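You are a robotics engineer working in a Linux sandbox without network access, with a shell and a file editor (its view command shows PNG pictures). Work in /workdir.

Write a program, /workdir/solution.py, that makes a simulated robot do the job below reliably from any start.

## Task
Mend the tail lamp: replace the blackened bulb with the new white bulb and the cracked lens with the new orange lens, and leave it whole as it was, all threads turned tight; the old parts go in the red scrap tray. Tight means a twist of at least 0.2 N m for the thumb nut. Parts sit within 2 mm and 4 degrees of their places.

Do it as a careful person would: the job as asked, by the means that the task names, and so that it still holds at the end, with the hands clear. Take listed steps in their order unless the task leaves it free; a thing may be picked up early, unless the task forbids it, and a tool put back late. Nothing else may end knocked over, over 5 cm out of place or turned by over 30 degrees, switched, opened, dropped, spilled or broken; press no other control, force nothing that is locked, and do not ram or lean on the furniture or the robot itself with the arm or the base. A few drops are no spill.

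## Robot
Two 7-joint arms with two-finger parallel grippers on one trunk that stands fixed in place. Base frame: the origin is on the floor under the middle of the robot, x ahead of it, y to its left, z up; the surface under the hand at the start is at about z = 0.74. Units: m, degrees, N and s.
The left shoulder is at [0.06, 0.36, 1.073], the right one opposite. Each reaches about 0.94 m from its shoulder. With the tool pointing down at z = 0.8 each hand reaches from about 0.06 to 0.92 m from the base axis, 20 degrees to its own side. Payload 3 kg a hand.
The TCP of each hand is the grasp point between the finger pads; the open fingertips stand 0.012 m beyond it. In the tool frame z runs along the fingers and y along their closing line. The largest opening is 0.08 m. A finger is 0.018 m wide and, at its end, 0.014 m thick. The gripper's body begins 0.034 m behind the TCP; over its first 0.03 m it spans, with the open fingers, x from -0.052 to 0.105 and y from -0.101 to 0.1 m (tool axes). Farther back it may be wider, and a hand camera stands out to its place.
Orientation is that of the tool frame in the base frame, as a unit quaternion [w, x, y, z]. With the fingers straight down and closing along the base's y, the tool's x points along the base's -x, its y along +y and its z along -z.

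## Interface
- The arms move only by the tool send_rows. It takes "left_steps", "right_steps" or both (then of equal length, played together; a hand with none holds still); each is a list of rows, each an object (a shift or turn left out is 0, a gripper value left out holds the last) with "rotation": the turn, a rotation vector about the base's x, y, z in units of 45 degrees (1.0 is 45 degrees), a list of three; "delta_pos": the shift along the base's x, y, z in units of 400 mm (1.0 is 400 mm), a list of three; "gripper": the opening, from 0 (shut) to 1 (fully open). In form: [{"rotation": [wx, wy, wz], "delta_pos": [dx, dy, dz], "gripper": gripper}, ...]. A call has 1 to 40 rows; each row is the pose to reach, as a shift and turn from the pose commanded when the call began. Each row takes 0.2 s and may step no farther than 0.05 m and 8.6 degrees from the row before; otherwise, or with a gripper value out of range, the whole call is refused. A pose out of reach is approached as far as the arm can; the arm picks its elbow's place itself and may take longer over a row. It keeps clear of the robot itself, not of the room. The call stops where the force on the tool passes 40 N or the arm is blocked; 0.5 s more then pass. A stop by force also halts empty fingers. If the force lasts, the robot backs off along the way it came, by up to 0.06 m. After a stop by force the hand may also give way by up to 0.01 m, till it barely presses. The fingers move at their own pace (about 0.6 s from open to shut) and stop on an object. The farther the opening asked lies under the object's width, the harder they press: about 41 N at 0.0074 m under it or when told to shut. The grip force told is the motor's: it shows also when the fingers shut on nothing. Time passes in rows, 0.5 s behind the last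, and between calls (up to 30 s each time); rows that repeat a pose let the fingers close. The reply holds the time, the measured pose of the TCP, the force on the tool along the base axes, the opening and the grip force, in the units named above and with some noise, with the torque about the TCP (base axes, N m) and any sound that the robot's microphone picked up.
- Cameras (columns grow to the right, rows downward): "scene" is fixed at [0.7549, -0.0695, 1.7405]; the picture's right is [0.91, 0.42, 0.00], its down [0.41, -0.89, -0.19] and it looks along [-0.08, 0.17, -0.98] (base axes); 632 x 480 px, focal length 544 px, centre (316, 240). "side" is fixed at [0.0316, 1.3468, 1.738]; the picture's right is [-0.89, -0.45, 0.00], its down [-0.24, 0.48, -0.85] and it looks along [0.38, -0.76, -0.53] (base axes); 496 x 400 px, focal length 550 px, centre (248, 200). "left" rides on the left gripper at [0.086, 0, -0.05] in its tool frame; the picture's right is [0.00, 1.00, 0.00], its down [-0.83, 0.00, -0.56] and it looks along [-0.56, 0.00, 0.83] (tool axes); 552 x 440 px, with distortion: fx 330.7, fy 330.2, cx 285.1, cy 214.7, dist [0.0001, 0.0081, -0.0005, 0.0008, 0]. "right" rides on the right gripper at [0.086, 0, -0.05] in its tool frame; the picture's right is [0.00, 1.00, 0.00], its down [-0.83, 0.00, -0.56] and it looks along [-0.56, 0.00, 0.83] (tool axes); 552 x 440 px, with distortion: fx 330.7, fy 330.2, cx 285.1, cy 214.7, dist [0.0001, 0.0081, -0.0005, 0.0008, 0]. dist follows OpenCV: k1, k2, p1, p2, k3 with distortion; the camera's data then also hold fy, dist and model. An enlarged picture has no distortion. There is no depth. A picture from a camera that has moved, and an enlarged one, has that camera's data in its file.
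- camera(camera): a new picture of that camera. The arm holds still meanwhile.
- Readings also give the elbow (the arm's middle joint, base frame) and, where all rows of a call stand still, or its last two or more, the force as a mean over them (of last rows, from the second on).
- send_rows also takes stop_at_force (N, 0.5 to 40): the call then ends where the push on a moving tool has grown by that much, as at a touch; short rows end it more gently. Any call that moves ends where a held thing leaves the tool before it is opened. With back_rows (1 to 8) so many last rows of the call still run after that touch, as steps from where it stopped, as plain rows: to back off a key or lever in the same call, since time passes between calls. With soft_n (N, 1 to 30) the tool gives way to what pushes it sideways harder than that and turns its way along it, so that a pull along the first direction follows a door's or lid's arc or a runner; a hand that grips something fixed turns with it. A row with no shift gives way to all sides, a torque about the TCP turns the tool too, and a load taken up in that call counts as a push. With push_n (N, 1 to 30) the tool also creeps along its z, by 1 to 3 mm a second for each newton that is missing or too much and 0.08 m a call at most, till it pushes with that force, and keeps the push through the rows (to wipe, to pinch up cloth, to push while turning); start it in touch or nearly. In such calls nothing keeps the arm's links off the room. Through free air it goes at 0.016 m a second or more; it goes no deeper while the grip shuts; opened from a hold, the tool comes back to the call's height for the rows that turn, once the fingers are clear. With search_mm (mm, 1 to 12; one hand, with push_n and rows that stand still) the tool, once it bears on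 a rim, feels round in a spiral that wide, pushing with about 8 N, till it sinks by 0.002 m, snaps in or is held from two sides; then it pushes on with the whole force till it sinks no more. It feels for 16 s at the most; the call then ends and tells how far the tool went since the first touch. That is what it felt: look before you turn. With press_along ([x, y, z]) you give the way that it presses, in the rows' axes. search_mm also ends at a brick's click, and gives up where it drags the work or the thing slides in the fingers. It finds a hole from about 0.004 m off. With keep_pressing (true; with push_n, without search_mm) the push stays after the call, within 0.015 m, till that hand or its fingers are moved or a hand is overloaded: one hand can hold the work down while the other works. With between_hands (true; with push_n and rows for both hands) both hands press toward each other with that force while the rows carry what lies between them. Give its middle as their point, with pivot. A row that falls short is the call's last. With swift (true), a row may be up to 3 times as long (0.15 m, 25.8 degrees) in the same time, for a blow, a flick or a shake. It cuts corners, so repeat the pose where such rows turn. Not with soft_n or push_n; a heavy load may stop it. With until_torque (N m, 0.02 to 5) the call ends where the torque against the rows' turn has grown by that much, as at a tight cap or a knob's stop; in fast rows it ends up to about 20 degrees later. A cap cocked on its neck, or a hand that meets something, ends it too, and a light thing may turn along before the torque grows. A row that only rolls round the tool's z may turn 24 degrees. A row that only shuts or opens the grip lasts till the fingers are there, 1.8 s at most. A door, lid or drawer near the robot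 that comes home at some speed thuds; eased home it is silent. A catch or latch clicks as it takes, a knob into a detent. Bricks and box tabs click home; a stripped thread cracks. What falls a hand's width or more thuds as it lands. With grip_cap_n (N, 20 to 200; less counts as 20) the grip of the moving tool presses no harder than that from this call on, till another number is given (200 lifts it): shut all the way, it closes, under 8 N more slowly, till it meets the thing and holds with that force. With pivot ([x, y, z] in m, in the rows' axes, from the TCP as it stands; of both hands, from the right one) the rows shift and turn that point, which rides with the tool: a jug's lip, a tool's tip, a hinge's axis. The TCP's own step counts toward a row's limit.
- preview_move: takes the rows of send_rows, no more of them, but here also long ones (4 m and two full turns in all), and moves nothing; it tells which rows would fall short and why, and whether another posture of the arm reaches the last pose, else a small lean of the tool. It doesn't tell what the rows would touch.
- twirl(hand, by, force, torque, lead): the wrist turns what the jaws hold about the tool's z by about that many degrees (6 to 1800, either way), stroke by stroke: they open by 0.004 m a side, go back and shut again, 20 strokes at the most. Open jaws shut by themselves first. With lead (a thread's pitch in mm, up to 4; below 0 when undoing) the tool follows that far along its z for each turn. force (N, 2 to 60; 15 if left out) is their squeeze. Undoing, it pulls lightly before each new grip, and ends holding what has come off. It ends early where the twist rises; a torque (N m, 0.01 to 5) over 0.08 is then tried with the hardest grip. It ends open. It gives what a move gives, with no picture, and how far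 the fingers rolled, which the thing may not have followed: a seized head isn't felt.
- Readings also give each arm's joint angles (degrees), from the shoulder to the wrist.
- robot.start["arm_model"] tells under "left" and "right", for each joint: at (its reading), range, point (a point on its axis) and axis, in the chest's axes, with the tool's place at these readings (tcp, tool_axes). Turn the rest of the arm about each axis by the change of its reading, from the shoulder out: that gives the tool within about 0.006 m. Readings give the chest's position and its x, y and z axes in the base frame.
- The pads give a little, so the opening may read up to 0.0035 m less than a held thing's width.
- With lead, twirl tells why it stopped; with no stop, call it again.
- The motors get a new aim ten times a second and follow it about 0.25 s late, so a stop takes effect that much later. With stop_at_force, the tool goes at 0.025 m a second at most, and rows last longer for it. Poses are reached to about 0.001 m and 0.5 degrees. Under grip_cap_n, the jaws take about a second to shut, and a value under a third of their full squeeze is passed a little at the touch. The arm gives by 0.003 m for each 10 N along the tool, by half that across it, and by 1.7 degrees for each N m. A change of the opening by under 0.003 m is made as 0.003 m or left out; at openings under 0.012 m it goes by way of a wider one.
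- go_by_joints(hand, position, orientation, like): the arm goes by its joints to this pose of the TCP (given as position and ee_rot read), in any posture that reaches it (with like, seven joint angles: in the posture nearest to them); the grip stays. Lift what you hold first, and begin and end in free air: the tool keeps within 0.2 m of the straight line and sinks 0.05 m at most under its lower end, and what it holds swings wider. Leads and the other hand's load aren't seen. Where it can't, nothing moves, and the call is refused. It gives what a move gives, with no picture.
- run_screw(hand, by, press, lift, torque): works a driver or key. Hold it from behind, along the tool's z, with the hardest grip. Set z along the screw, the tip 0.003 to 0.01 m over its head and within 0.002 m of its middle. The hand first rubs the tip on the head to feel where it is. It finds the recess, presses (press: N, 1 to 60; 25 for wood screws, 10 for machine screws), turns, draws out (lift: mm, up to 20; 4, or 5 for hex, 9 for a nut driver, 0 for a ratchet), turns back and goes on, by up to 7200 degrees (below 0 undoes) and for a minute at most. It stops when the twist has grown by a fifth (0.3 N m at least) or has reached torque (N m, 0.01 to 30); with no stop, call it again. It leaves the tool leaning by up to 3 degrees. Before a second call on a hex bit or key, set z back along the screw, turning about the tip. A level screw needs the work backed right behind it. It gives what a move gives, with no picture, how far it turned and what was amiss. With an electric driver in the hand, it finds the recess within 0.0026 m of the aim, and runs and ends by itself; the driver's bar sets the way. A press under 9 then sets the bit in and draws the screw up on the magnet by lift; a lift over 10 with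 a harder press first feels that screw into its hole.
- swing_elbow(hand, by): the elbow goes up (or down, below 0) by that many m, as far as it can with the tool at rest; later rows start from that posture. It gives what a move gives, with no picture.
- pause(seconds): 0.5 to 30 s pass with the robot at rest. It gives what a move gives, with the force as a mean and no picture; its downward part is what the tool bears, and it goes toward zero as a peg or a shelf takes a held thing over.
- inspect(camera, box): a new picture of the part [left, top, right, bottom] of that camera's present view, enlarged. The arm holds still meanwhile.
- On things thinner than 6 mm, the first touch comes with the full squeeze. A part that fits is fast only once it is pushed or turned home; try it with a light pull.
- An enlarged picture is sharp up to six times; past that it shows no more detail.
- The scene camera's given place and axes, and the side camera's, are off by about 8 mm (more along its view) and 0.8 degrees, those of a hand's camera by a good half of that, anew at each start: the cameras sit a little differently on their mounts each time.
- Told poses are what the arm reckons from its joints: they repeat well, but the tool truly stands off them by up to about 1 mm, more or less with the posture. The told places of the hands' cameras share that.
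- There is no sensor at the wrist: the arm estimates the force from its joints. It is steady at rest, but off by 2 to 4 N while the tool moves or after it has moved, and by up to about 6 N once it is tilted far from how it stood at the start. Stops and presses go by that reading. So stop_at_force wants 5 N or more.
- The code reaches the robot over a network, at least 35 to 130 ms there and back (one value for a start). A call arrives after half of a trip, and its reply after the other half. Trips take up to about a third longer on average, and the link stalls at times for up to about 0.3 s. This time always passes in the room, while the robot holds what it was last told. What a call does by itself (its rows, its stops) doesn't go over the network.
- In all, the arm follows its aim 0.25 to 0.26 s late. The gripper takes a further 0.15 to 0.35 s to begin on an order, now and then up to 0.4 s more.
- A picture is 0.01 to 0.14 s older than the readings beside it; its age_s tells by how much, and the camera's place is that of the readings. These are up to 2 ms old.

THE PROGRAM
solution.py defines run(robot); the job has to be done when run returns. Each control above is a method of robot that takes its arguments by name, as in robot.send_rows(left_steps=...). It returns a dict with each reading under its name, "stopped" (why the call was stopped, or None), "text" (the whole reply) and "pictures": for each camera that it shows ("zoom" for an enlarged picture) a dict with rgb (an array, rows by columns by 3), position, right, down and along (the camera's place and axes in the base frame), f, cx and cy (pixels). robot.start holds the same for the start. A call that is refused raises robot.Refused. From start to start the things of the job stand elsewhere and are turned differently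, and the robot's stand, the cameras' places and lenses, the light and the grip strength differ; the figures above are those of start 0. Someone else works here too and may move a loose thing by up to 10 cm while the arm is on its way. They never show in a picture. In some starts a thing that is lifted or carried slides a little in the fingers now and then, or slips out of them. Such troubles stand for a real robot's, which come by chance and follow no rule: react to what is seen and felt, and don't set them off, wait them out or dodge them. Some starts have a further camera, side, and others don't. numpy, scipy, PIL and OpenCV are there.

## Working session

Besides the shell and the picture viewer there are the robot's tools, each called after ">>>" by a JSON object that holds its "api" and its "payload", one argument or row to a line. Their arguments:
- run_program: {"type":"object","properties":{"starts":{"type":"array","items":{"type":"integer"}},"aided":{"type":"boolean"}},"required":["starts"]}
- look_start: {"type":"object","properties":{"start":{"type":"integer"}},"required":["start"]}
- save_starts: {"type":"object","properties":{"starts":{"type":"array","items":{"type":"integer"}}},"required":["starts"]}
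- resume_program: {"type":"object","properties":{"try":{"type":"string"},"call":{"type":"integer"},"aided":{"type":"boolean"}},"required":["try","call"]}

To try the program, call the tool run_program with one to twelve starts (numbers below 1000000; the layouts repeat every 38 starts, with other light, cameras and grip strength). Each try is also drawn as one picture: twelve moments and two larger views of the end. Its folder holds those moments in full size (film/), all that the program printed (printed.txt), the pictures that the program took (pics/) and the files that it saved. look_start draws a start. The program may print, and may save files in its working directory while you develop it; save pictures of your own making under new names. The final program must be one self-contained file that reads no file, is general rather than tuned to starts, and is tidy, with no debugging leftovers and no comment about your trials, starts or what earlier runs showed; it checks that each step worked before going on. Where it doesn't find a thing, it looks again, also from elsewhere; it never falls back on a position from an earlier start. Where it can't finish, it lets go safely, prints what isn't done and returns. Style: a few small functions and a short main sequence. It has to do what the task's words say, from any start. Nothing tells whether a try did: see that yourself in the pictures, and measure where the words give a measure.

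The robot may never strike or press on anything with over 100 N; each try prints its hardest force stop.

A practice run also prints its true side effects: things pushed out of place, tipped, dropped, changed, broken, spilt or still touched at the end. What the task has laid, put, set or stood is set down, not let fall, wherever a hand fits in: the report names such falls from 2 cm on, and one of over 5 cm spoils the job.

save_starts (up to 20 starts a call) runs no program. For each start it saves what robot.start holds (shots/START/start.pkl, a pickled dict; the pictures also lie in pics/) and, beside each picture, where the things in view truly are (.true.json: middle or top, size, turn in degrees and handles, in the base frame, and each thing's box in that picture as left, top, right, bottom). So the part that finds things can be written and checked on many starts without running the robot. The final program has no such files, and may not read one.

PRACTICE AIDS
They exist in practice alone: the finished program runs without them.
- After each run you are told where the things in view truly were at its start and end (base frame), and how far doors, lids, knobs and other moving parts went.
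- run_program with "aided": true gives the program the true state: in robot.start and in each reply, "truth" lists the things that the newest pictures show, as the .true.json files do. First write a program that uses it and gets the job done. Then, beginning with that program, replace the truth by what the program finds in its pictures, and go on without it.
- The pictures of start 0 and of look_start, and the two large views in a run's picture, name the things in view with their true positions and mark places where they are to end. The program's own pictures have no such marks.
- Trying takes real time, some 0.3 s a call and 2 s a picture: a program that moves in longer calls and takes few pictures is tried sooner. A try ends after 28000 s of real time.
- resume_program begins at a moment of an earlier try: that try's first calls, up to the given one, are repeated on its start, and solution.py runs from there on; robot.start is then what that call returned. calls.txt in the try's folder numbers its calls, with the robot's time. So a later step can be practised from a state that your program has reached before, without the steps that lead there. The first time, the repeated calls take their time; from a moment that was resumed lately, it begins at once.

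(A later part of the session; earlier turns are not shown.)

```bash
cd /workdir && cat dev/p1.py dev/p2.py
```

```text
"""Mends the tail lamp: new bulb and new lens in, the old ones into the scrap tray."""
from collections import namedtuple
from contextlib import suppress
from dataclasses import dataclass, field
from itertools import cycle, product

import cv2
import numpy as np
from scipy import ndimage
from scipy.spatial.transform import Rotation

UP = np.array([0.0, 0.0, 1.0])
TABLE = 0.74
TABLE_RGB = np.array([96.0, 114.0, 130.0])
RING = 32


class Trouble(Exception):
    """A step didn't go as it should."""


# ---------------------------------------------------------------- geometry

def unit(degrees):
    return np.array([np.cos(np.radians(degrees)), np.sin(np.radians(degrees)), 0.0])


def heading(vector):
    return np.degrees(np.arctan2(vector[1], vector[0]))


def wrap(degrees):
    return (degrees + 180) % 360 - 180


def either_way(yaw, near):
    """This yaw or its opposite, whichever lies nearer."""
    return near + wrap(2 * (yaw - near)) / 2


def at(point, z):
    return np.array([point[0], point[1], z])


def apart(a, b):
    return np.hypot(a[0] - b[0], a[1] - b[1])


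def away_from(spots, places, distance):
    for place in places:
        spots = spots[apart(spots.T, place) > distance]
    return spots


def turn(yaw, tilt=(0, 0, 0)):
    """A turn about the vertical, then a tilt (a level rotation vector), both in degrees."""
    return Rotation.from_rotvec(tilt, degrees=True) * Rotation.from_euler("z", yaw, degrees=True)


def attitude(yaw, lean=0.0):
    """The tool pointing down and leaning toward the heading yaw; its camera is on the opposite side."""
    return Rotation.from_euler("yz", [180 - lean, yaw], degrees=True)


def placed(points, pose):
    """Points of a thing at its pose: x, y, z of its foot, yaw, tilt about x and about y."""
    return turn(pose[3], [*pose[4:], 0]).apply(points) + pose[:3]


def pose_at(point, yaw=0.0):
    return np.array([*point[:3], yaw, 0.0, 0.0])


def in_place(pose, goal, distance=0.012, angle=6):
    return apart(pose, goal) < distance and abs(wrap(pose[3] - goal[3])) < angle


def ring(radius, z, x=0.0, count=RING):
    angles = np.linspace(0, 2 * np.pi, count, endpoint=False)
    return np.c_[x + radius * np.cos(angles), radius * np.sin(angles), np.full(count, z)]


def disc(radius, z, x=0.0):
    return np.vstack([ring(radius, z, x, 12), ring(radius * 0.6, z, x, 8)])


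def lathe(profile, x=0.0):
    return np.vstack([ring(radius, z, x) for radius, z in profile])


def slab(length, width, corner, *heights):
    arc = ring(corner, 0.0, count=24)[:7] + [length / 2 - corner, width / 2 - corner, 0]
    rim = np.vstack([arc * [x, y, 1] for x in (1, -1) for y in (1, -1)])
    return np.vstack([rim + z * UP for z in heights])


def grid(xs, ys, zs):
    return np.stack(np.meshgrid(xs, ys, zs, indexing="ij"), -1).reshape(-1, 3)


def frame(length, width, z):
    xs, ys = np.linspace(-length / 2, length / 2, 9), np.linspace(-width / 2, width / 2, 5)
    return np.vstack([grid(xs, ys[[0, -1]], [z]), grid(xs[[0, -1]], ys[1:-1], [z])])


def subdivided(corners, step):
    """A way through these poses (x, y, z, yaw, lean) in steps that the arm accepts."""
    legs = [corners[:1]]
    for start, end in zip(corners, corners[1:]):
        count = max(np.linalg.norm((end - start)[:3]) / step, np.linalg.norm((end - start)[3:]) / 7.5)
        legs.append(np.linspace(start, end, int(np.ceil(count)) + 1)[1:])
    return np.vstack(legs)


# ---------------------------------------------------------------- seeing

def finger_solids(opening):
    """Both fingers as convex pieces in the tool frame."""
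    sections = [(0.0125, -0.001, 0.0150), (-0.011, -0.001, 0.0165), (-0.012, 0.004, 0.0185), (-0.045, 0.012, 0.034)]
    cuts = [grid([-0.0105, 0.0105], [opening / 2 + inner, opening / 2 + outer], [z]) for z, inner, outer in sections]
    return [np.vstack(cuts[k:k + 2]) * [1, side, 1] for side in (1, -1) for k in (0, 2)]


def colour_masks(rgb):
    hue, saturation, value = cv2.split(cv2.cvtColor(rgb / 255, cv2.COLOR_RGB2HSV))
    hue = wrap(hue)
    blueness = (rgb[..., 2] - rgb[..., 0]) / (rgb[..., 2] + rgb[..., 0] + 8)
    table = (blueness > 0.07) & (blueness < 0.27) & (abs(hue + 152) < 25) & (value > 0.16)
    warm = (hue > 17) & (hue < 65) & (saturation > 0.33)
    orange = warm & (hue < 34) & (saturation > 0.68)
    red = (abs(hue) < 15) & (saturation > 0.35)
    return {"table": table, "thing": ~table, "warm": warm, "cool": ~warm, "red": red, "not red": ~red,
            "orange": orange, "tan": warm & ~orange, "brass": warm & (hue > 37),
            "pale": (saturation < 0.17) & (value > 0.36) & ~table, "dark": (value < 0.3) & (saturation < 0.35) & ~table}


class View:
    """One picture of a hand's camera, undistorted and balanced on the table's colour."""

    def __init__(self, hand, picture, see_load=False):
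        self.hand, self.tool, self.tcp = hand, hand.rot, hand.pos
        self.axes = np.array([picture["right"], picture["down"], picture["along"]], float)
        self.place = np.array(picture["position"], float)
        self.focal = np.array([picture["f"], picture.get("fy", picture["f"])])
        self.centre = np.array([picture["cx"], picture["cy"]])
        matrix = np.vstack([np.c_[np.diag(self.focal), self.centre], UP])
        maps = cv2.initUndistortRectifyMap(matrix, np.array(picture.get("dist", [0.0] * 5)), None, matrix,
                                           picture["rgb"].shape[1::-1], cv2.CV_32FC1)
        rgb = cv2.remap(np.float32(picture["rgb"]), *maps, cv2.INTER_LINEAR, borderMode=cv2.BORDER_REPLICATE)
        if hand.gain is None:
            hand.gain = table_gain(rgb)
        rgb = cv2.GaussianBlur(np.float32(rgb * hand.gain), (0, 0), 0.8)
        self.shades = rgb @ np.float32([[0.2, 1, 0], [0.2, -1, 1], [0.2, 0, -1]])
        clear = np.ones(rgb.shape[:2], np.uint8)
        for solid in finger_solids(hand.opening) + ([] if see_load else hand.load_solids()):
            corners = self.pixels(self.tool.apply(solid) + self.tcp)
            cv2.fillConvexPoly(clear, cv2.convexHull(np.int32(corners)), 0)
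        margin = 5 if hand.mount.any() else 35
        self.clear = np.pad(cv2.erode(clear, np.ones((margin, margin), np.uint8))[4:-4, 4:-4], 4) > 0
        self.colours = {name: mask & self.clear for name, mask in colour_masks(rgb).items()}

    def pixels(self, points, mount=None):
        mount = self.hand.mount if mount is None else mount
        axes = Rotation.from_rotvec(mount[3:], degrees=True).as_matrix()
        local = ((points - self.place) @ self.axes.T - mount[:3]) @ axes
        return local[..., :2] / np.maximum(local[..., 2:], 0.005) * self.focal + self.centre

    def cast(self, points, level):
        """Where the lines of sight through these points meet a level."""
        return self.place + (points - self.place) * (level - self.place[2]) / (points[:, 2:] - self.place[2])

    def index(self, pixels):
        last = np.array(self.clear.shape[::-1]) - 1
        columns, rows = np.moveaxis(np.clip(np.rint(pixels), 0, last).astype(int), -1, 0)
        return rows, columns


def table_gain(rgb):
    middle = rgb[100:300, 100:450].reshape(-1, 3)
    blueness = (middle[:, 2] + 4) / (middle[:, 0] + 4)
    return TABLE_RGB / np.median(middle[blueness >= np.percentile(blueness, 50)], 0)


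def share(views, colour, points):
    """How much of each set of points (last two axes) shows this colour; hidden points count little."""
    hits = seen = 0
    for view in views:
        index = view.index(view.pixels(points))
        hits, seen = hits + view.colours[colour][index].sum(-1), seen + view.clear[index].sum(-1)
    return hits / np.maximum(seen, 0.6 * points.shape[-2])


@dataclass(eq=False)
class Shape:
    """How a thing looks: colour marks to find it by, and convex solids with their layers to fit it by.

    Least and sure are the shares of the marks and of the outline that have to match. Rest is the height of its
    origin over the table; tilt is how far it has tipped over, with its lower end toward its yaw. Holds are the
    ways to take it where it has fallen among other things."""
    round_marks: list
    solids: list
    turning_marks: list = ()
    period: int = 0
    least: float = 0.45
    sure: float = 0.55
    rest: float = 0.0
    tilt: float = 0.0
    holds: list = ()

    @property
    def points(self):
        return np.vstack([np.zeros(3), *(points for points, _ in self.solids)])


def sifted(views, marks, spots, scores, least, yaw=0.0):
    for colour, points in marks:
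        scores = scores * share(views, colour, spots[:, None] + turn(yaw).apply(points))
        spots, scores = spots[scores > least], scores[scores > least]
    return spots, scores


def find(views, shape, near=None, radius=0.13, floor=TABLE, free=lambda spots: True):
    """The pose on a free spot at which the shape's marks best match the pictures; or None."""
    low, high = ([0.3, -0.5], [1.05, 0.75]) if near is None else (near[:2] - radius, near[:2] + radius)
    spots = grid(*(np.arange(a, b, 0.003) for a, b in zip(low, high)), [floor + shape.rest])
    colour, points = shape.round_marks[0]
    spots = spots[(share(views, colour, spots[:, None] + points[::7]) > 0) & free(spots)]
    candidates = sifted(views, shape.round_marks, spots, 1.0, shape.least)
    best, pose = shape.least, None
    for yaw in range(0, shape.period + 1, 4):
        spots, scores = sifted(views, shape.turning_marks, *candidates, 0.95 * best, yaw)
        if len(spots) and scores.max() > best:
            best, top = scores.max(), spots[scores.argmax()]
            pose = pose_at(spots[(scores > 0.95 * best) & (np.linalg.norm(spots - top, axis=1) < 0.03)].mean(0), yaw)
    return pose


def outline(view, solids, pose, mount):
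    """Points on the visible outlines of the solids, and the outlines' normals in the picture.

    A single ring is a face, which shows only from the side where it runs anticlockwise."""
    hulls = []
    for points, layer in solids:
        pixels = np.float32(view.pixels(placed(points, pose), mount))
        if len(points) != RING or cv2.contourArea(pixels, True) < 0:
            order = cv2.convexHull(pixels, returnPoints=False)[:, 0]
            hulls.append((points[order], pixels[order], layer))
    found, normals = [], []
    for points, pixels, layer in hulls:
        sides = np.roll(pixels, -1, 0) - pixels
        lengths = np.linalg.norm(sides, axis=1) + 1e-9
        ends = np.r_[0, np.cumsum(lengths)]
        stations = np.interp(np.arange(0, ends[-1] - 0.01, max(4, ends[-1] / 400)), ends, np.arange(len(ends)))
        k, part = stations.astype(int), stations[:, None] % 1
        samples = points[k] + part * (np.roll(points, -1, 0) - points)[k]
        spots = view.pixels(placed(samples, pose), mount)
        keep = view.clear[view.index(spots)]
        for other_points, other, other_layer in hulls:
            if other_points is not points and other_layer >= layer:
                keep &= ~covered(other, spots)
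        found.append(samples[keep])
        normals.append((sides[:, ::-1] * [1, -1] / lengths[:, None])[k][keep])
    return np.vstack(found), np.vstack(normals)


def covered(hull, spots, margin=2.0):
    sides = np.roll(hull, -1, 0) - hull
    outward = sides[:, ::-1] * [1, -1] / (np.linalg.norm(sides, axis=1, keepdims=True) + 1e-9)
    return (spots @ outward.T - (hull * outward).sum(1) < margin).all(1)


def edges(view, spots, normals, reach):
    """The clearest colour edge within reach pixels along each normal, and how clear it is."""
    steps = np.arange(-reach - 1, reach + 1.1, 0.5)
    lines = np.float32(spots[:, None] + normals[:, None] * steps[:, None])
    shades = cv2.remap(view.shades, lines[..., 0], lines[..., 1], cv2.INTER_LINEAR, borderMode=cv2.BORDER_REPLICATE)
    slope = np.linalg.norm(shades[:, 2:] - shades[:, :-2], axis=2) * view.clear[view.index(lines[:, 1:-1])]
    before, middle, after, steps = slope[:, :-2], slope[:, 1:-1], slope[:, 2:], steps[2:-2]
    peaks = middle * (middle >= before) * (middle > after) * (before * after > 0)
    pick = np.arange(len(spots)), (peaks * np.exp(-(steps / reach) ** 2)).argmax(1)
    offset = steps[pick[1]] + 0.25 * (after - before)[pick] / np.maximum((2 * middle - before - after)[pick], 1e-3)
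    return spots + normals * np.clip(offset, -reach, reach)[:, None], np.clip((peaks[pick] - 1.5) / 5, 0, 1)


def fit(views, solids, pose, slack, mount_slack=(0,) * 6, reaches=(12, 8, 5, 3, 2, 2)):
    """Moves the pose, and the camera's mount if allowed, till the outlines lie on edges.

    Returns the pose, the mount and the share of the outline that found an edge."""
    start = np.r_[pose, views[0].hand.mount]
    slack = np.r_[slack, mount_slack]
    basis = np.diag(slack)[slack > 0]
    moved, matched = np.zeros(len(basis)), 0.0
    for reach in reaches:
        now, pairs = start + moved @ basis, []
        for view in views:
            points, normals = outline(view, solids, now[:6], now[6:])
            if len(points):
                pairs.append((view, points, normals,
                              *edges(view, view.pixels(placed(points, now[:6]), now[6:]), normals, reach)))
        if sum(len(pair[1]) for pair in pairs) < 12:
            break
        clarity = np.concatenate([pair[4] for pair in pairs])

        def misses(change):
            state = start + change @ basis
            return np.concatenate([((view.pixels(placed(points, state[:6]), state[6:]) - found) * normals).sum(1)
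                                   for view, points, normals, found, _ in pairs])

        miss = misses(moved)
        slopes = np.array([misses(moved + 0.01 * step) - miss for step in np.eye(len(basis))]).T / 0.01
        step = np.zeros(len(basis))
        for _ in range(6):
            weights = 0.2 * clarity / (1 + ((miss + slopes @ step) / (0.35 * reach)) ** 2)
            step = -np.linalg.solve(slopes.T * weights @ slopes + np.eye(len(basis)), slopes.T * weights @ miss + moved)
        moved = moved + step
        matched = np.mean((abs(miss + slopes @ step) < 1.2) & (clarity > 0.3))
    result = start + moved @ basis
    return result[:6], result[6:], matched


def best_fit(views, shape, pose):
    """Fits from the pose, and from round it while that doesn't match well; returns the best pose and its match."""
    slack = [0.004, 0.004, 0, 6 * bool(shape.period), 0, 0]
    starts = [pose] + [pose + pose_at(0.004 * unit(angle)) for angle in range(0, 360, 90)]
    if shape.period and not shape.turning_marks:
        tries = [fit(views, shape.solids, pose_at(pose, yaw), [0.006, 0.006, 0, 20, 0, 0], reaches=(*wide, 8, 5, 3, 2))
                 for yaw, wide in zip(range(0, 360, 15), cycle([(24, 16), (12,)]))]
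        starts = [max(tries, key=lambda result: result[2])[0]]
    best = pose, 0.0
    for reaches in ((12, 8, 5, 3, 2, 2), (6, 4, 3, 2, 2)):
        for start in starts:
            if best[1] < 0.8:
                fine, _, matched = fit(views, shape.solids, start, slack, reaches=reaches)
                best = (fine, matched) if matched > best[1] + 0.03 else best
        starts = [best[0] + pose_at(0.003 * unit(angle)) for angle in range(0, 360, 45)]
    return best
```

```bash
cd /workdir && cat dev/p3.py
```

```text
# ---------------------------------------------------------------- the things

STUD, SOCKET, FINGERTIP = 0.106, -0.062, 0.012
LENSES = (0.0, -SOCKET, SOCKET)
FACE, BEZEL_TOP, LENS_SEAT, LENS_TOP, TRAY_FLOOR = 0.028, 0.038, 0.022, 0.062, 0.004
LAMP_FOOT = frame(0.256, 0.072, 0.0)
LENS_DOME = [(0.0219, 0.024), (0.0206, 0.032), (0.017, 0.037), (0.010, 0.040)]
LENS_SOLIDS = [(lathe([(0.026, 0.0), (0.026, 0.005)]), 0), (lathe([(0.022, 0.005)] + LENS_DOME), 0),
               (ring(0.019, 0.0)[::-1], 1)]
GLOBE = lathe([(0.0128 * np.cos(a), 0.001 + 0.0128 * np.sin(a)) for a in np.linspace(-1.4, 1.4, 15)])
BULB_SOLIDS = [(np.vstack([GLOBE, ring(0.0075, -0.0125)]), 0),
               (lathe([(0.002, -0.031), (0.0075, -0.029), (0.0075, -0.0125)]), 0)]
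NUT_HEAD = lathe([(0.0126, 0.0055), (0.0126, 0.0145), (0.012, 0.0153)])
NUT_SOLIDS = [(NUT_HEAD, 0), (lathe([(0.0067, 0.0), (0.0067, 0.0055)]), 0),
              (ring(0.0123, 0.0151), 1), (ring(0.0028, 0.0151), 2),
              (ring(0.0126, 0.0055)[::-1], 1), (ring(0.0067, 0.0)[::-1], 2), (ring(0.0028, 0.0)[::-1], 3)]
Hold = namedtuple("Hold", "along angle width opening rise upright", defaults=(0.0, False))


def tipped(points, tilt):
    return turn(0, [0, -tilt, 0]).apply(points)


def toppled(solids, middle, tilt, rest=0.0):
    """Solids tipped over and set on the table, under a point of their axis; and how high that point lies."""
    pieces = [tipped(points - middle * UP, tilt) for points, _ in solids]
    lift = -np.vstack(pieces)[:, 2].min() - rest
    return [(points + lift * UP, layer) for points, (_, layer) in zip(pieces, solids)], lift


def lens_shape(colour, tilt):
    """Upright, on its side or upside down."""
    body = ring(0.0225, 0.04) if tilt == 180 else disc(0.015, 0.022)
    marks = [(colour, body), ("cool", ring(0.04, 0.02)), ("table", ring(0.04, 0.008))]
    return Shape(marks, toppled(LENS_SOLIDS, 0.021, tilt)[0], period=360 * bool(tilt % 180), least=0.3,
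                 sure=0.75 if tilt else 0.55, tilt=tilt)


def bulb_shapes(colour, sure):
    """Standing, and lying with its base toward its yaw; the origin is the middle of the globe."""
    globe = [(colour, disc(0.009, 0.0)), ("table", ring(0.02, 0.0))]
    base = [("warm", tipped(grid([0.0], [-0.004, 0.0, 0.004], [-0.028, -0.024, -0.02]), 80))]
    lying = [(tipped(points, 80), 0) for points, _ in BULB_SOLIDS]
    return [Shape(globe, BULB_SOLIDS, least=0.3, sure=sure, rest=0.031),
            Shape(globe, lying, base, 360, least=0.25, sure=sure, rest=0.013, tilt=80)]


def nut_shape(tilt):
    """Upright, tipped on its rim, on edge or upside down; the origin lies under the middle of its head."""
    rest = 0.003 * bool(tilt)
    solids, lift = toppled(NUT_SOLIDS, 0.0104, tilt, rest)
    marks = [("brass", disc(0.006 if tilt == 90 else 0.0095, lift)), ("table", ring(0.021, 0.008))]
    by_rim = [Hold(0.0, angle, 0.0242, 0.034) for angle in (0, 180) if tilt % 180]
    by_faces = [Hold(0.003, angle, 0.0153, 0.027, 0.009) for angle in (-90, 90) if tilt == 90]
    return Shape(marks, solids, period=360 * bool(tilt % 180), least=0.4, rest=rest, tilt=tilt, holds=by_rim + by_faces)


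NUTS = [nut_shape(tilt) for tilt in (0, 43, 90, 180)]
OLD_LENS, NEW_LENS = ([lens_shape(colour, tilt) for tilt in (0, 99, 180)] for colour in ("tan", "orange"))
BY_SIDES = [Hold(x, angle, 0.0565, 0.075, upright=upright)
            for x, angle, upright in product((0.0, -0.05, 0.05), (0, 180), (False, True))]
BY_WEBS = [Hold(x, angle, 0.016, 0.044) for x, angle in product((-0.031, 0.031), (-90, 90))]
BEZEL = Shape([("thing", ring(0.026, 0.01)), ("table", disc(0.012, 0.01))],
              [(slab(0.24, 0.057, 0.012, 0.0102), 0)] + [(ring(0.023, 0.0102, x), 1) for x in LENSES],
              [("thing", grid([-0.114, -0.094, -0.031, 0.031, 0.094, 0.114], [-0.018, 0.018], [0.01])),
               ("table", np.vstack([disc(0.012, 0.01, SOCKET), disc(0.012, 0.01, -SOCKET)]))],
              180, least=0.25, sure=0.75, holds=BY_SIDES + BY_WEBS)
FALLEN_BEZEL = Shape([BEZEL.round_marks[0], ("table", ring(0.045, 0.01))], BEZEL.solids,
                     [BEZEL.turning_marks[0], ("table", np.vstack([disc(0.012, 0.01, x) for x in LENSES]))],
                     180, least=0.08)
TRAY = Shape([("red", ring(0.048, 0.015))],
             [(np.vstack([slab(0.16, 0.12, 0.008, 0.03), slab(0.156, 0.116, 0.008, 0.002)]), 0)],
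             [("red", frame(0.145, 0.105, 0.026)), ("not red", frame(0.185, 0.145, 0.02))], 180, least=0.3)
LAMP = Shape([("red", disc(0.014, 0.052)), ("not red", ring(0.04, 0.04))], [],
             [("pale", disc(0.014, 0.052, -SOCKET)), ("thing", frame(0.23, 0.05, FACE)),
              ("table", frame(0.3, 0.12, 0.015))], 360, least=0.25)


@dataclass(eq=False)
class Part:
    """A loose thing: its shapes, how wide and how high it is gripped, its seat in the lamp, and where it is.

    Its place is "lamp" (in its seat), "astray" (loose on the lamp), "table", "tray", "hand" or "lost"."""
    name: str
    shapes: list
    width: float = 0.0
    grip: float = 0.0
    seat: tuple = (0.0, 0.0, 0.0)
    place: str = "table"
    pose: np.ndarray = None
    shape: Shape = field(init=False)

    def __post_init__(self):
        self.shape = self.shapes[0]

    @property
    def lying(self):
        return self.shape.tilt > 0

    def outline(self):
        return placed(self.shape.points, self.pose)

    def lose(self, near):
        self.place, self.pose = "lost", pose_at(at(near, TABLE), self.pose[3])


# ---------------------------------------------------------------- moving

class Hand:
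    """One arm: its readings, its camera, what it holds, the yaws at which it has just failed, and its moves."""

    def __init__(self, robot, name, readings):
        self.robot, self.name, self.readings = robot, name, readings
        self.side = 1 if name == "left" else -1
        self.shoulder = np.array([0.06, 0.36 * self.side, 1.073])
        self.rest = np.array([0.4, 0.42 * self.side, 1.04])
        self.other, self.gain, self.mount, self.heard, self.missed = None, None, np.zeros(6), "", []
        self.load = self.hang = self.load_turn = self.load_stance = self.load_width = None

    @property
    def pos(self):
        return np.array(self.readings[f"{self.name}_position"])

    @property
    def rot(self):
        return Rotation.from_quat(np.roll(self.readings[f"{self.name}_ee_rot"], -1))

    @property
    def opening(self):
        return self.readings[f"{self.name}_gripper_width"]

    @property
    def push(self):
        return self.readings[f"{self.name}_force"][2]

    @property
    def askew(self):
        return abs(self.readings[f"{self.name}_joint angles"][2])

    @property
    def stance(self):
        yaw, pitch, _ = (self.rot * attitude(0).inv()).as_euler("ZYX", degrees=True)
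        return self.unwound(self.pos, yaw), -pitch

    def bearing(self, points):
        return heading((points[..., :2] - self.shoulder[:2]).T)

    def twist(self, points, yaw):
        """How far this yaw lies from the middle of the wrist's range."""
        return wrap(yaw - self.bearing(points) + 45 * self.side)

    def unwound(self, point, yaw):
        return self.bearing(point) - 45 * self.side + self.twist(point, yaw)

    def along(self, pose):
        """The easier of the two yaws along a long thing."""
        return pose[3] + 180 * (abs(self.twist(pose, pose[3])) > 110)

    def strain(self, points, yaw, lean=0.0):
        """Zero well within the arm's reach and the wrist's turn, one at their ends, and fast growing beyond."""
        along = attitude(yaw, lean).apply(UP)
        flange = points - 0.207 * along - self.shoulder
        deep = flange @ along
        stretch = np.hypot(deep, np.sqrt((flange ** 2).sum(-1) - deep ** 2) - 0.088)
        return np.maximum(0, np.maximum((stretch - 0.66) / 0.052, (abs(self.twist(points, yaw)) - 125) / 28)) ** 4

    def within_reach(self, point, radius=0.75):
        centre = at(self.shoulder, point[2])
        return centre + (point - centre) * min(1.0, radius / apart(point, centre))

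    def load_solids(self, grown=1.12):
        if self.load is None:
            return []
        return [self.load_turn.apply(points) * grown + self.hang for points, _ in self.load.shape.solids]

    def over_spot(self, rot):
        """Where the TCP stands, from the spot on which the load touches down."""
        if self.load is None:
            return np.zeros(3)
        return -at(rot.apply(self.hang), rot.apply(np.vstack([self.hang, *self.load_solids(1.0)]))[:, 2].min())

    def picture(self):
        return self.robot.camera(camera=self.name)["pictures"][self.name]

    def send(self, rows, **options):
        """Plays rows of (shift, turn, opening); a stop that wasn't asked for, or a lost load, is trouble."""
        steps = [{"delta_pos": (np.array(shift) / 0.4).tolist(), "rotation": (np.array(spin) / 45).tolist(),
                  **({} if opening is None else {"gripper": float(np.clip(opening / 0.08, 0, 1))})}
                 for shift, spin, opening in rows]
        try:
            reply = self.robot.send_rows(**{f"{self.name}_steps": steps}, **options)
        except self.robot.Refused as refusal:
            raise Trouble(f"a move was refused: {refusal}")
        self.readings.update(reply)
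        self.heard += str(reply.get("heard") or "")
        if self.load and ("left the tool" in (reply["stopped"] or "") or self.opening < self.load_width - 0.008):
            lost, self.load = self.load, None
            lost.lose(self.pos)
            with suppress(Trouble):
                self.grip(self.load_width + 0.016)
            raise Trouble(f"the {lost.name} slipped out of the fingers")
        if reply["stopped"] and not {"stop_at_force", "until_torque", "push_n"} & set(options):
            raise Trouble(f"the {self.name} hand was stopped: {reply['stopped']}")
        return reply

    def way(self, point, yaw, lean, step):
        return subdivided(np.array([[*self.pos, *self.stance], [*point, self.unwound(point, yaw), lean]]), step)

    def follow(self, way, opening=None, **options):
        """Goes along a way; tells whether it was stopped by a touch."""
        point, rot = self.pos, self.rot
        for first in range(1, len(way), 22):
            poses = [(row[:3], attitude(*row[3:])) for row in way[first:first + 22]]
            rows = [(p - point, (r * rot.inv()).as_rotvec(degrees=True), opening) for p, r in poses]
            if self.send(rows, **options)["stopped"]:
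                return True
            point, rot = poses[-1]
        return False

    def go(self, point, yaw, lean=0.0, step=0.04, **options):
        return self.follow(self.way(point, yaw, lean, step), **options)

    def stands_at(self, point, yaw, lean):
        askance = np.degrees((attitude(yaw, lean) * self.rot.inv()).magnitude())
        return np.linalg.norm(point - self.pos) < 0.006 and askance < 2

    def settle(self, point, yaw, lean=0.0):
        for _ in range(3):
            if np.linalg.norm(point - self.pos) > 0.0004 or abs(wrap(yaw - self.stance[0])) > 0.4:
                self.go(point, yaw, lean)

    def shift(self, by, step=0.03, hold=0, spin=np.zeros(3), **options):
        count = int(max(np.linalg.norm(by) / step, np.linalg.norm(spin) / 6)) + 1
        parts = np.minimum(np.arange(1, count + hold + 1) / count, 1)
        return self.send([(by * part, spin * part, None) for part in parts], **options)

    def touch_down(self, depth):
        """Goes down slowly till it meets something."""
        self.shift(-depth * UP, 0.002, stop_at_force=5)

    def feel_for(self, level, margin, beyond=0.008):
        """Feels down for a level, anew if it is stopped too high; returns how far over the level it ends."""
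        for _ in range(2):
            if self.pos[2] > level + margin:
                self.touch_down(self.pos[2] - level + beyond)
        return self.pos[2] - level

    def wriggle(self, yaw):
        """Bears lightly on what it touches and feels round in circles, to and fro, outward and in again."""
        circles = [0.004 * np.sin(np.pi * k / 88) * unit(45 * abs(k % 16 - 8)) - 0.003 * UP for k in range(89)]
        self.follow(np.array([[*(self.pos + offset), yaw, 0.0] for offset in circles]))

    def press(self, force, step):
        """Bears down step by step till it pushes so much harder, or something snaps; returns the push gained."""
        before = self.push
        for _ in range(14):
            if self.push < before + force and "snap" not in self.heard:
                self.shift(-step * UP, hold=1)
        return self.push - before

    def grip(self, opening, **options):
        return self.send([(np.zeros(3), np.zeros(3), opening)], **options)

    def clasp(self, name, width, squeeze, spare=0.003):
        self.grip(0.0, grip_cap_n=squeeze)
        if not -0.003 < self.opening - width < spare:
            raise Trouble(f"the fingers didn't close on the {name}")

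    def take(self, part, stance, squeeze=28, spare=0.003):
        try:
            self.clasp(part.name, part.width, squeeze, spare)
        except Trouble:
            part.lose(part.pose)
            raise
        self.carry(part, stance, part.width)
        self.hang[1] = 0.0

    def carry(self, part, stance, width):
        self.load, self.load_stance, self.load_width, part.place = part, stance, width, "hand"
        self.hang, self.load_turn = self.rot.inv().apply(part.pose[:3] - self.pos), self.rot.inv() * turn(part.pose[3])

    def lifts_freely(self, *heights):
        """Goes up by stages; tells whether nothing held it back or hung on."""
        level, before = self.pos[2], self.push
        for height in heights:
            self.shift(height * UP, 0.004, hold=2)
            if self.pos[2] < level + 0.003 or self.push < before - 4:
                return False
        return True

    def check_hold(self, picture):
        """Measures how the load hangs in the fingers; returns how far it is turned from the tool's yaw."""
        part, thought = self.load, pose_at(self.pos + self.rot.apply(self.hang), self.stance[0])
        view, slack = View(self, picture, see_load=True), [0.002, 0.002, 0.004, bool(part.shape.period), 2, 2]
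        pose, _, matched = fit([view], part.shape.solids, thought, slack, reaches=(24, 16, 12, 8, 5, 3, 2, 2))
        if matched < part.shape.sure - 0.3:
            raise Trouble(f"the {part.name} isn't held by its middle")
        if matched < 0.45:
            return 0.0
        self.hang = self.rot.inv().apply(placed(-part.shape.rest * UP, pose) + part.shape.rest * UP - self.pos)
        if thought[2] - pose[2] > 0.003 or np.hypot(*pose[4:]) > 4:
            raise Trouble(f"the {part.name} has slid in the fingers")
        return pose[3] - thought[3]

    def let_go(self, by=0.016):
        self.load = None
        self.grip(min(0.08, self.opening + by))

    def back_off(self, by=0.045):
        unroll = (attitude(*self.stance) * self.rot.inv()).as_rotvec(degrees=True)
        self.shift(by * (0.6 * UP - 0.4 * self.rot.apply(UP)), spin=unroll)

    def retire(self):
        """Goes to its place of rest, and there brings an elbow that has strayed upright again."""
        if apart(self.pos, self.rest) > 0.05:
            homeward = self.pos + 0.06 * (self.rest - self.pos) / apart(self.rest, self.pos)
            self.go(at(homeward, max(self.pos[2], 0.95)), *self.stance)
            self.go(self.rest, 0.0, opening=0.08)
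        if self.askew > 15:
            with suppress(self.robot.Refused):
                self.readings.update(self.robot.go_by_joints(hand=self.name, position=self.rest.tolist(),
                                                             orientation=[0, 0, 1, 0], like=[0, -35, 0, 156, 0, 58, 0]))


def hand_points(opening):
    """Points on the fingers, the gripper's body, its camera and the wrist, in the tool frame."""
    across = np.linspace(-0.101, 0.101, 15)
    return np.vstack([grid([-0.009, 0.009], np.outer([1, -1], [opening / 2, opening / 2 + 0.014]).ravel(), [FINGERTIP]),
                      grid([-0.034, -0.017, 0, 0.017, 0.034], across, [-0.034]),
                      grid([-0.052, 0.052], across, [-0.064]),
                      grid([0.068, 0.086, 0.105], [-0.02, 0, 0.02], [-0.034]),
                      ring(0.06, -0.12), ring(0.075, -0.2)])


# ---------------------------------------------------------------- the table

class Room:
    """Which cells of the table have been seen bare."""
    CELL, CORNER, SIZE = 0.005, np.array([0.15, -0.65]), (210, 300)

    def __init__(self):
        xs, ys = (corner + self.CELL * np.arange(size) for corner, size in zip(self.CORNER, self.SIZE))
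        self.cells = grid(xs, ys, [TABLE]).reshape(*self.SIZE, 3)
        self.bare = np.zeros(self.SIZE, bool)

    def index(self, points):
        cells = np.rint((points[..., :2] - self.CORNER) / self.CELL).astype(int)
        return tuple(np.moveaxis(np.clip(cells, 0, np.array(self.SIZE) - 1), -1, 0))

    def note(self, views, afresh=False):
        bare = self.bare & (not afresh)
        for view in views:
            seen = view.colours["table"][view.index(view.pixels(self.cells))]
            bare |= ndimage.binary_closing(ndimage.binary_opening(seen))
        patches, count = ndimage.label(bare)
        if count:
            self.bare = patches == np.bincount(patches[bare]).argmax()

    @property
    def inland(self):
        """How far each cell lies behind the table's near edge."""
        return self.cells[..., 0] - (np.percentile(self.cells[self.bare][:, 0], 1) if self.bare.any() else np.inf)

    def leaflet(self, known):
        """Heights of the leaflet: a wide covered area behind the table's near edge, which slopes back."""
        covered_area = ~self.bare & ~known & (self.inland > 0.2)
        wide = ndimage.distance_transform_edt(covered_area) * self.CELL > 0.085
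        area = covered_area & (ndimage.distance_transform_edt(~wide) * self.CELL < 0.125)
        return np.minimum(2.1 * self.CELL * np.cumsum(area, 0), 0.27) * area

    def under(self, points, margin=0.0):
        """The cells under the convex outline of these points."""
        mask = np.zeros(self.SIZE, np.uint8)
        cv2.fillConvexPoly(mask, cv2.convexHull(np.int32(np.c_[self.index(points)[::-1]])), 1)
        return ndimage.distance_transform_edt(mask == 0) * self.CELL <= margin

    def depths(self, heights, points):
        """How deep each point lies in what stands on the table; below zero over it."""
        return heights[self.index(points)] + TABLE - points[..., 2]

    def overlap(self, heights, points):
        return np.maximum(self.depths(heights, points) - 0.001, 0).sum(-1)
```

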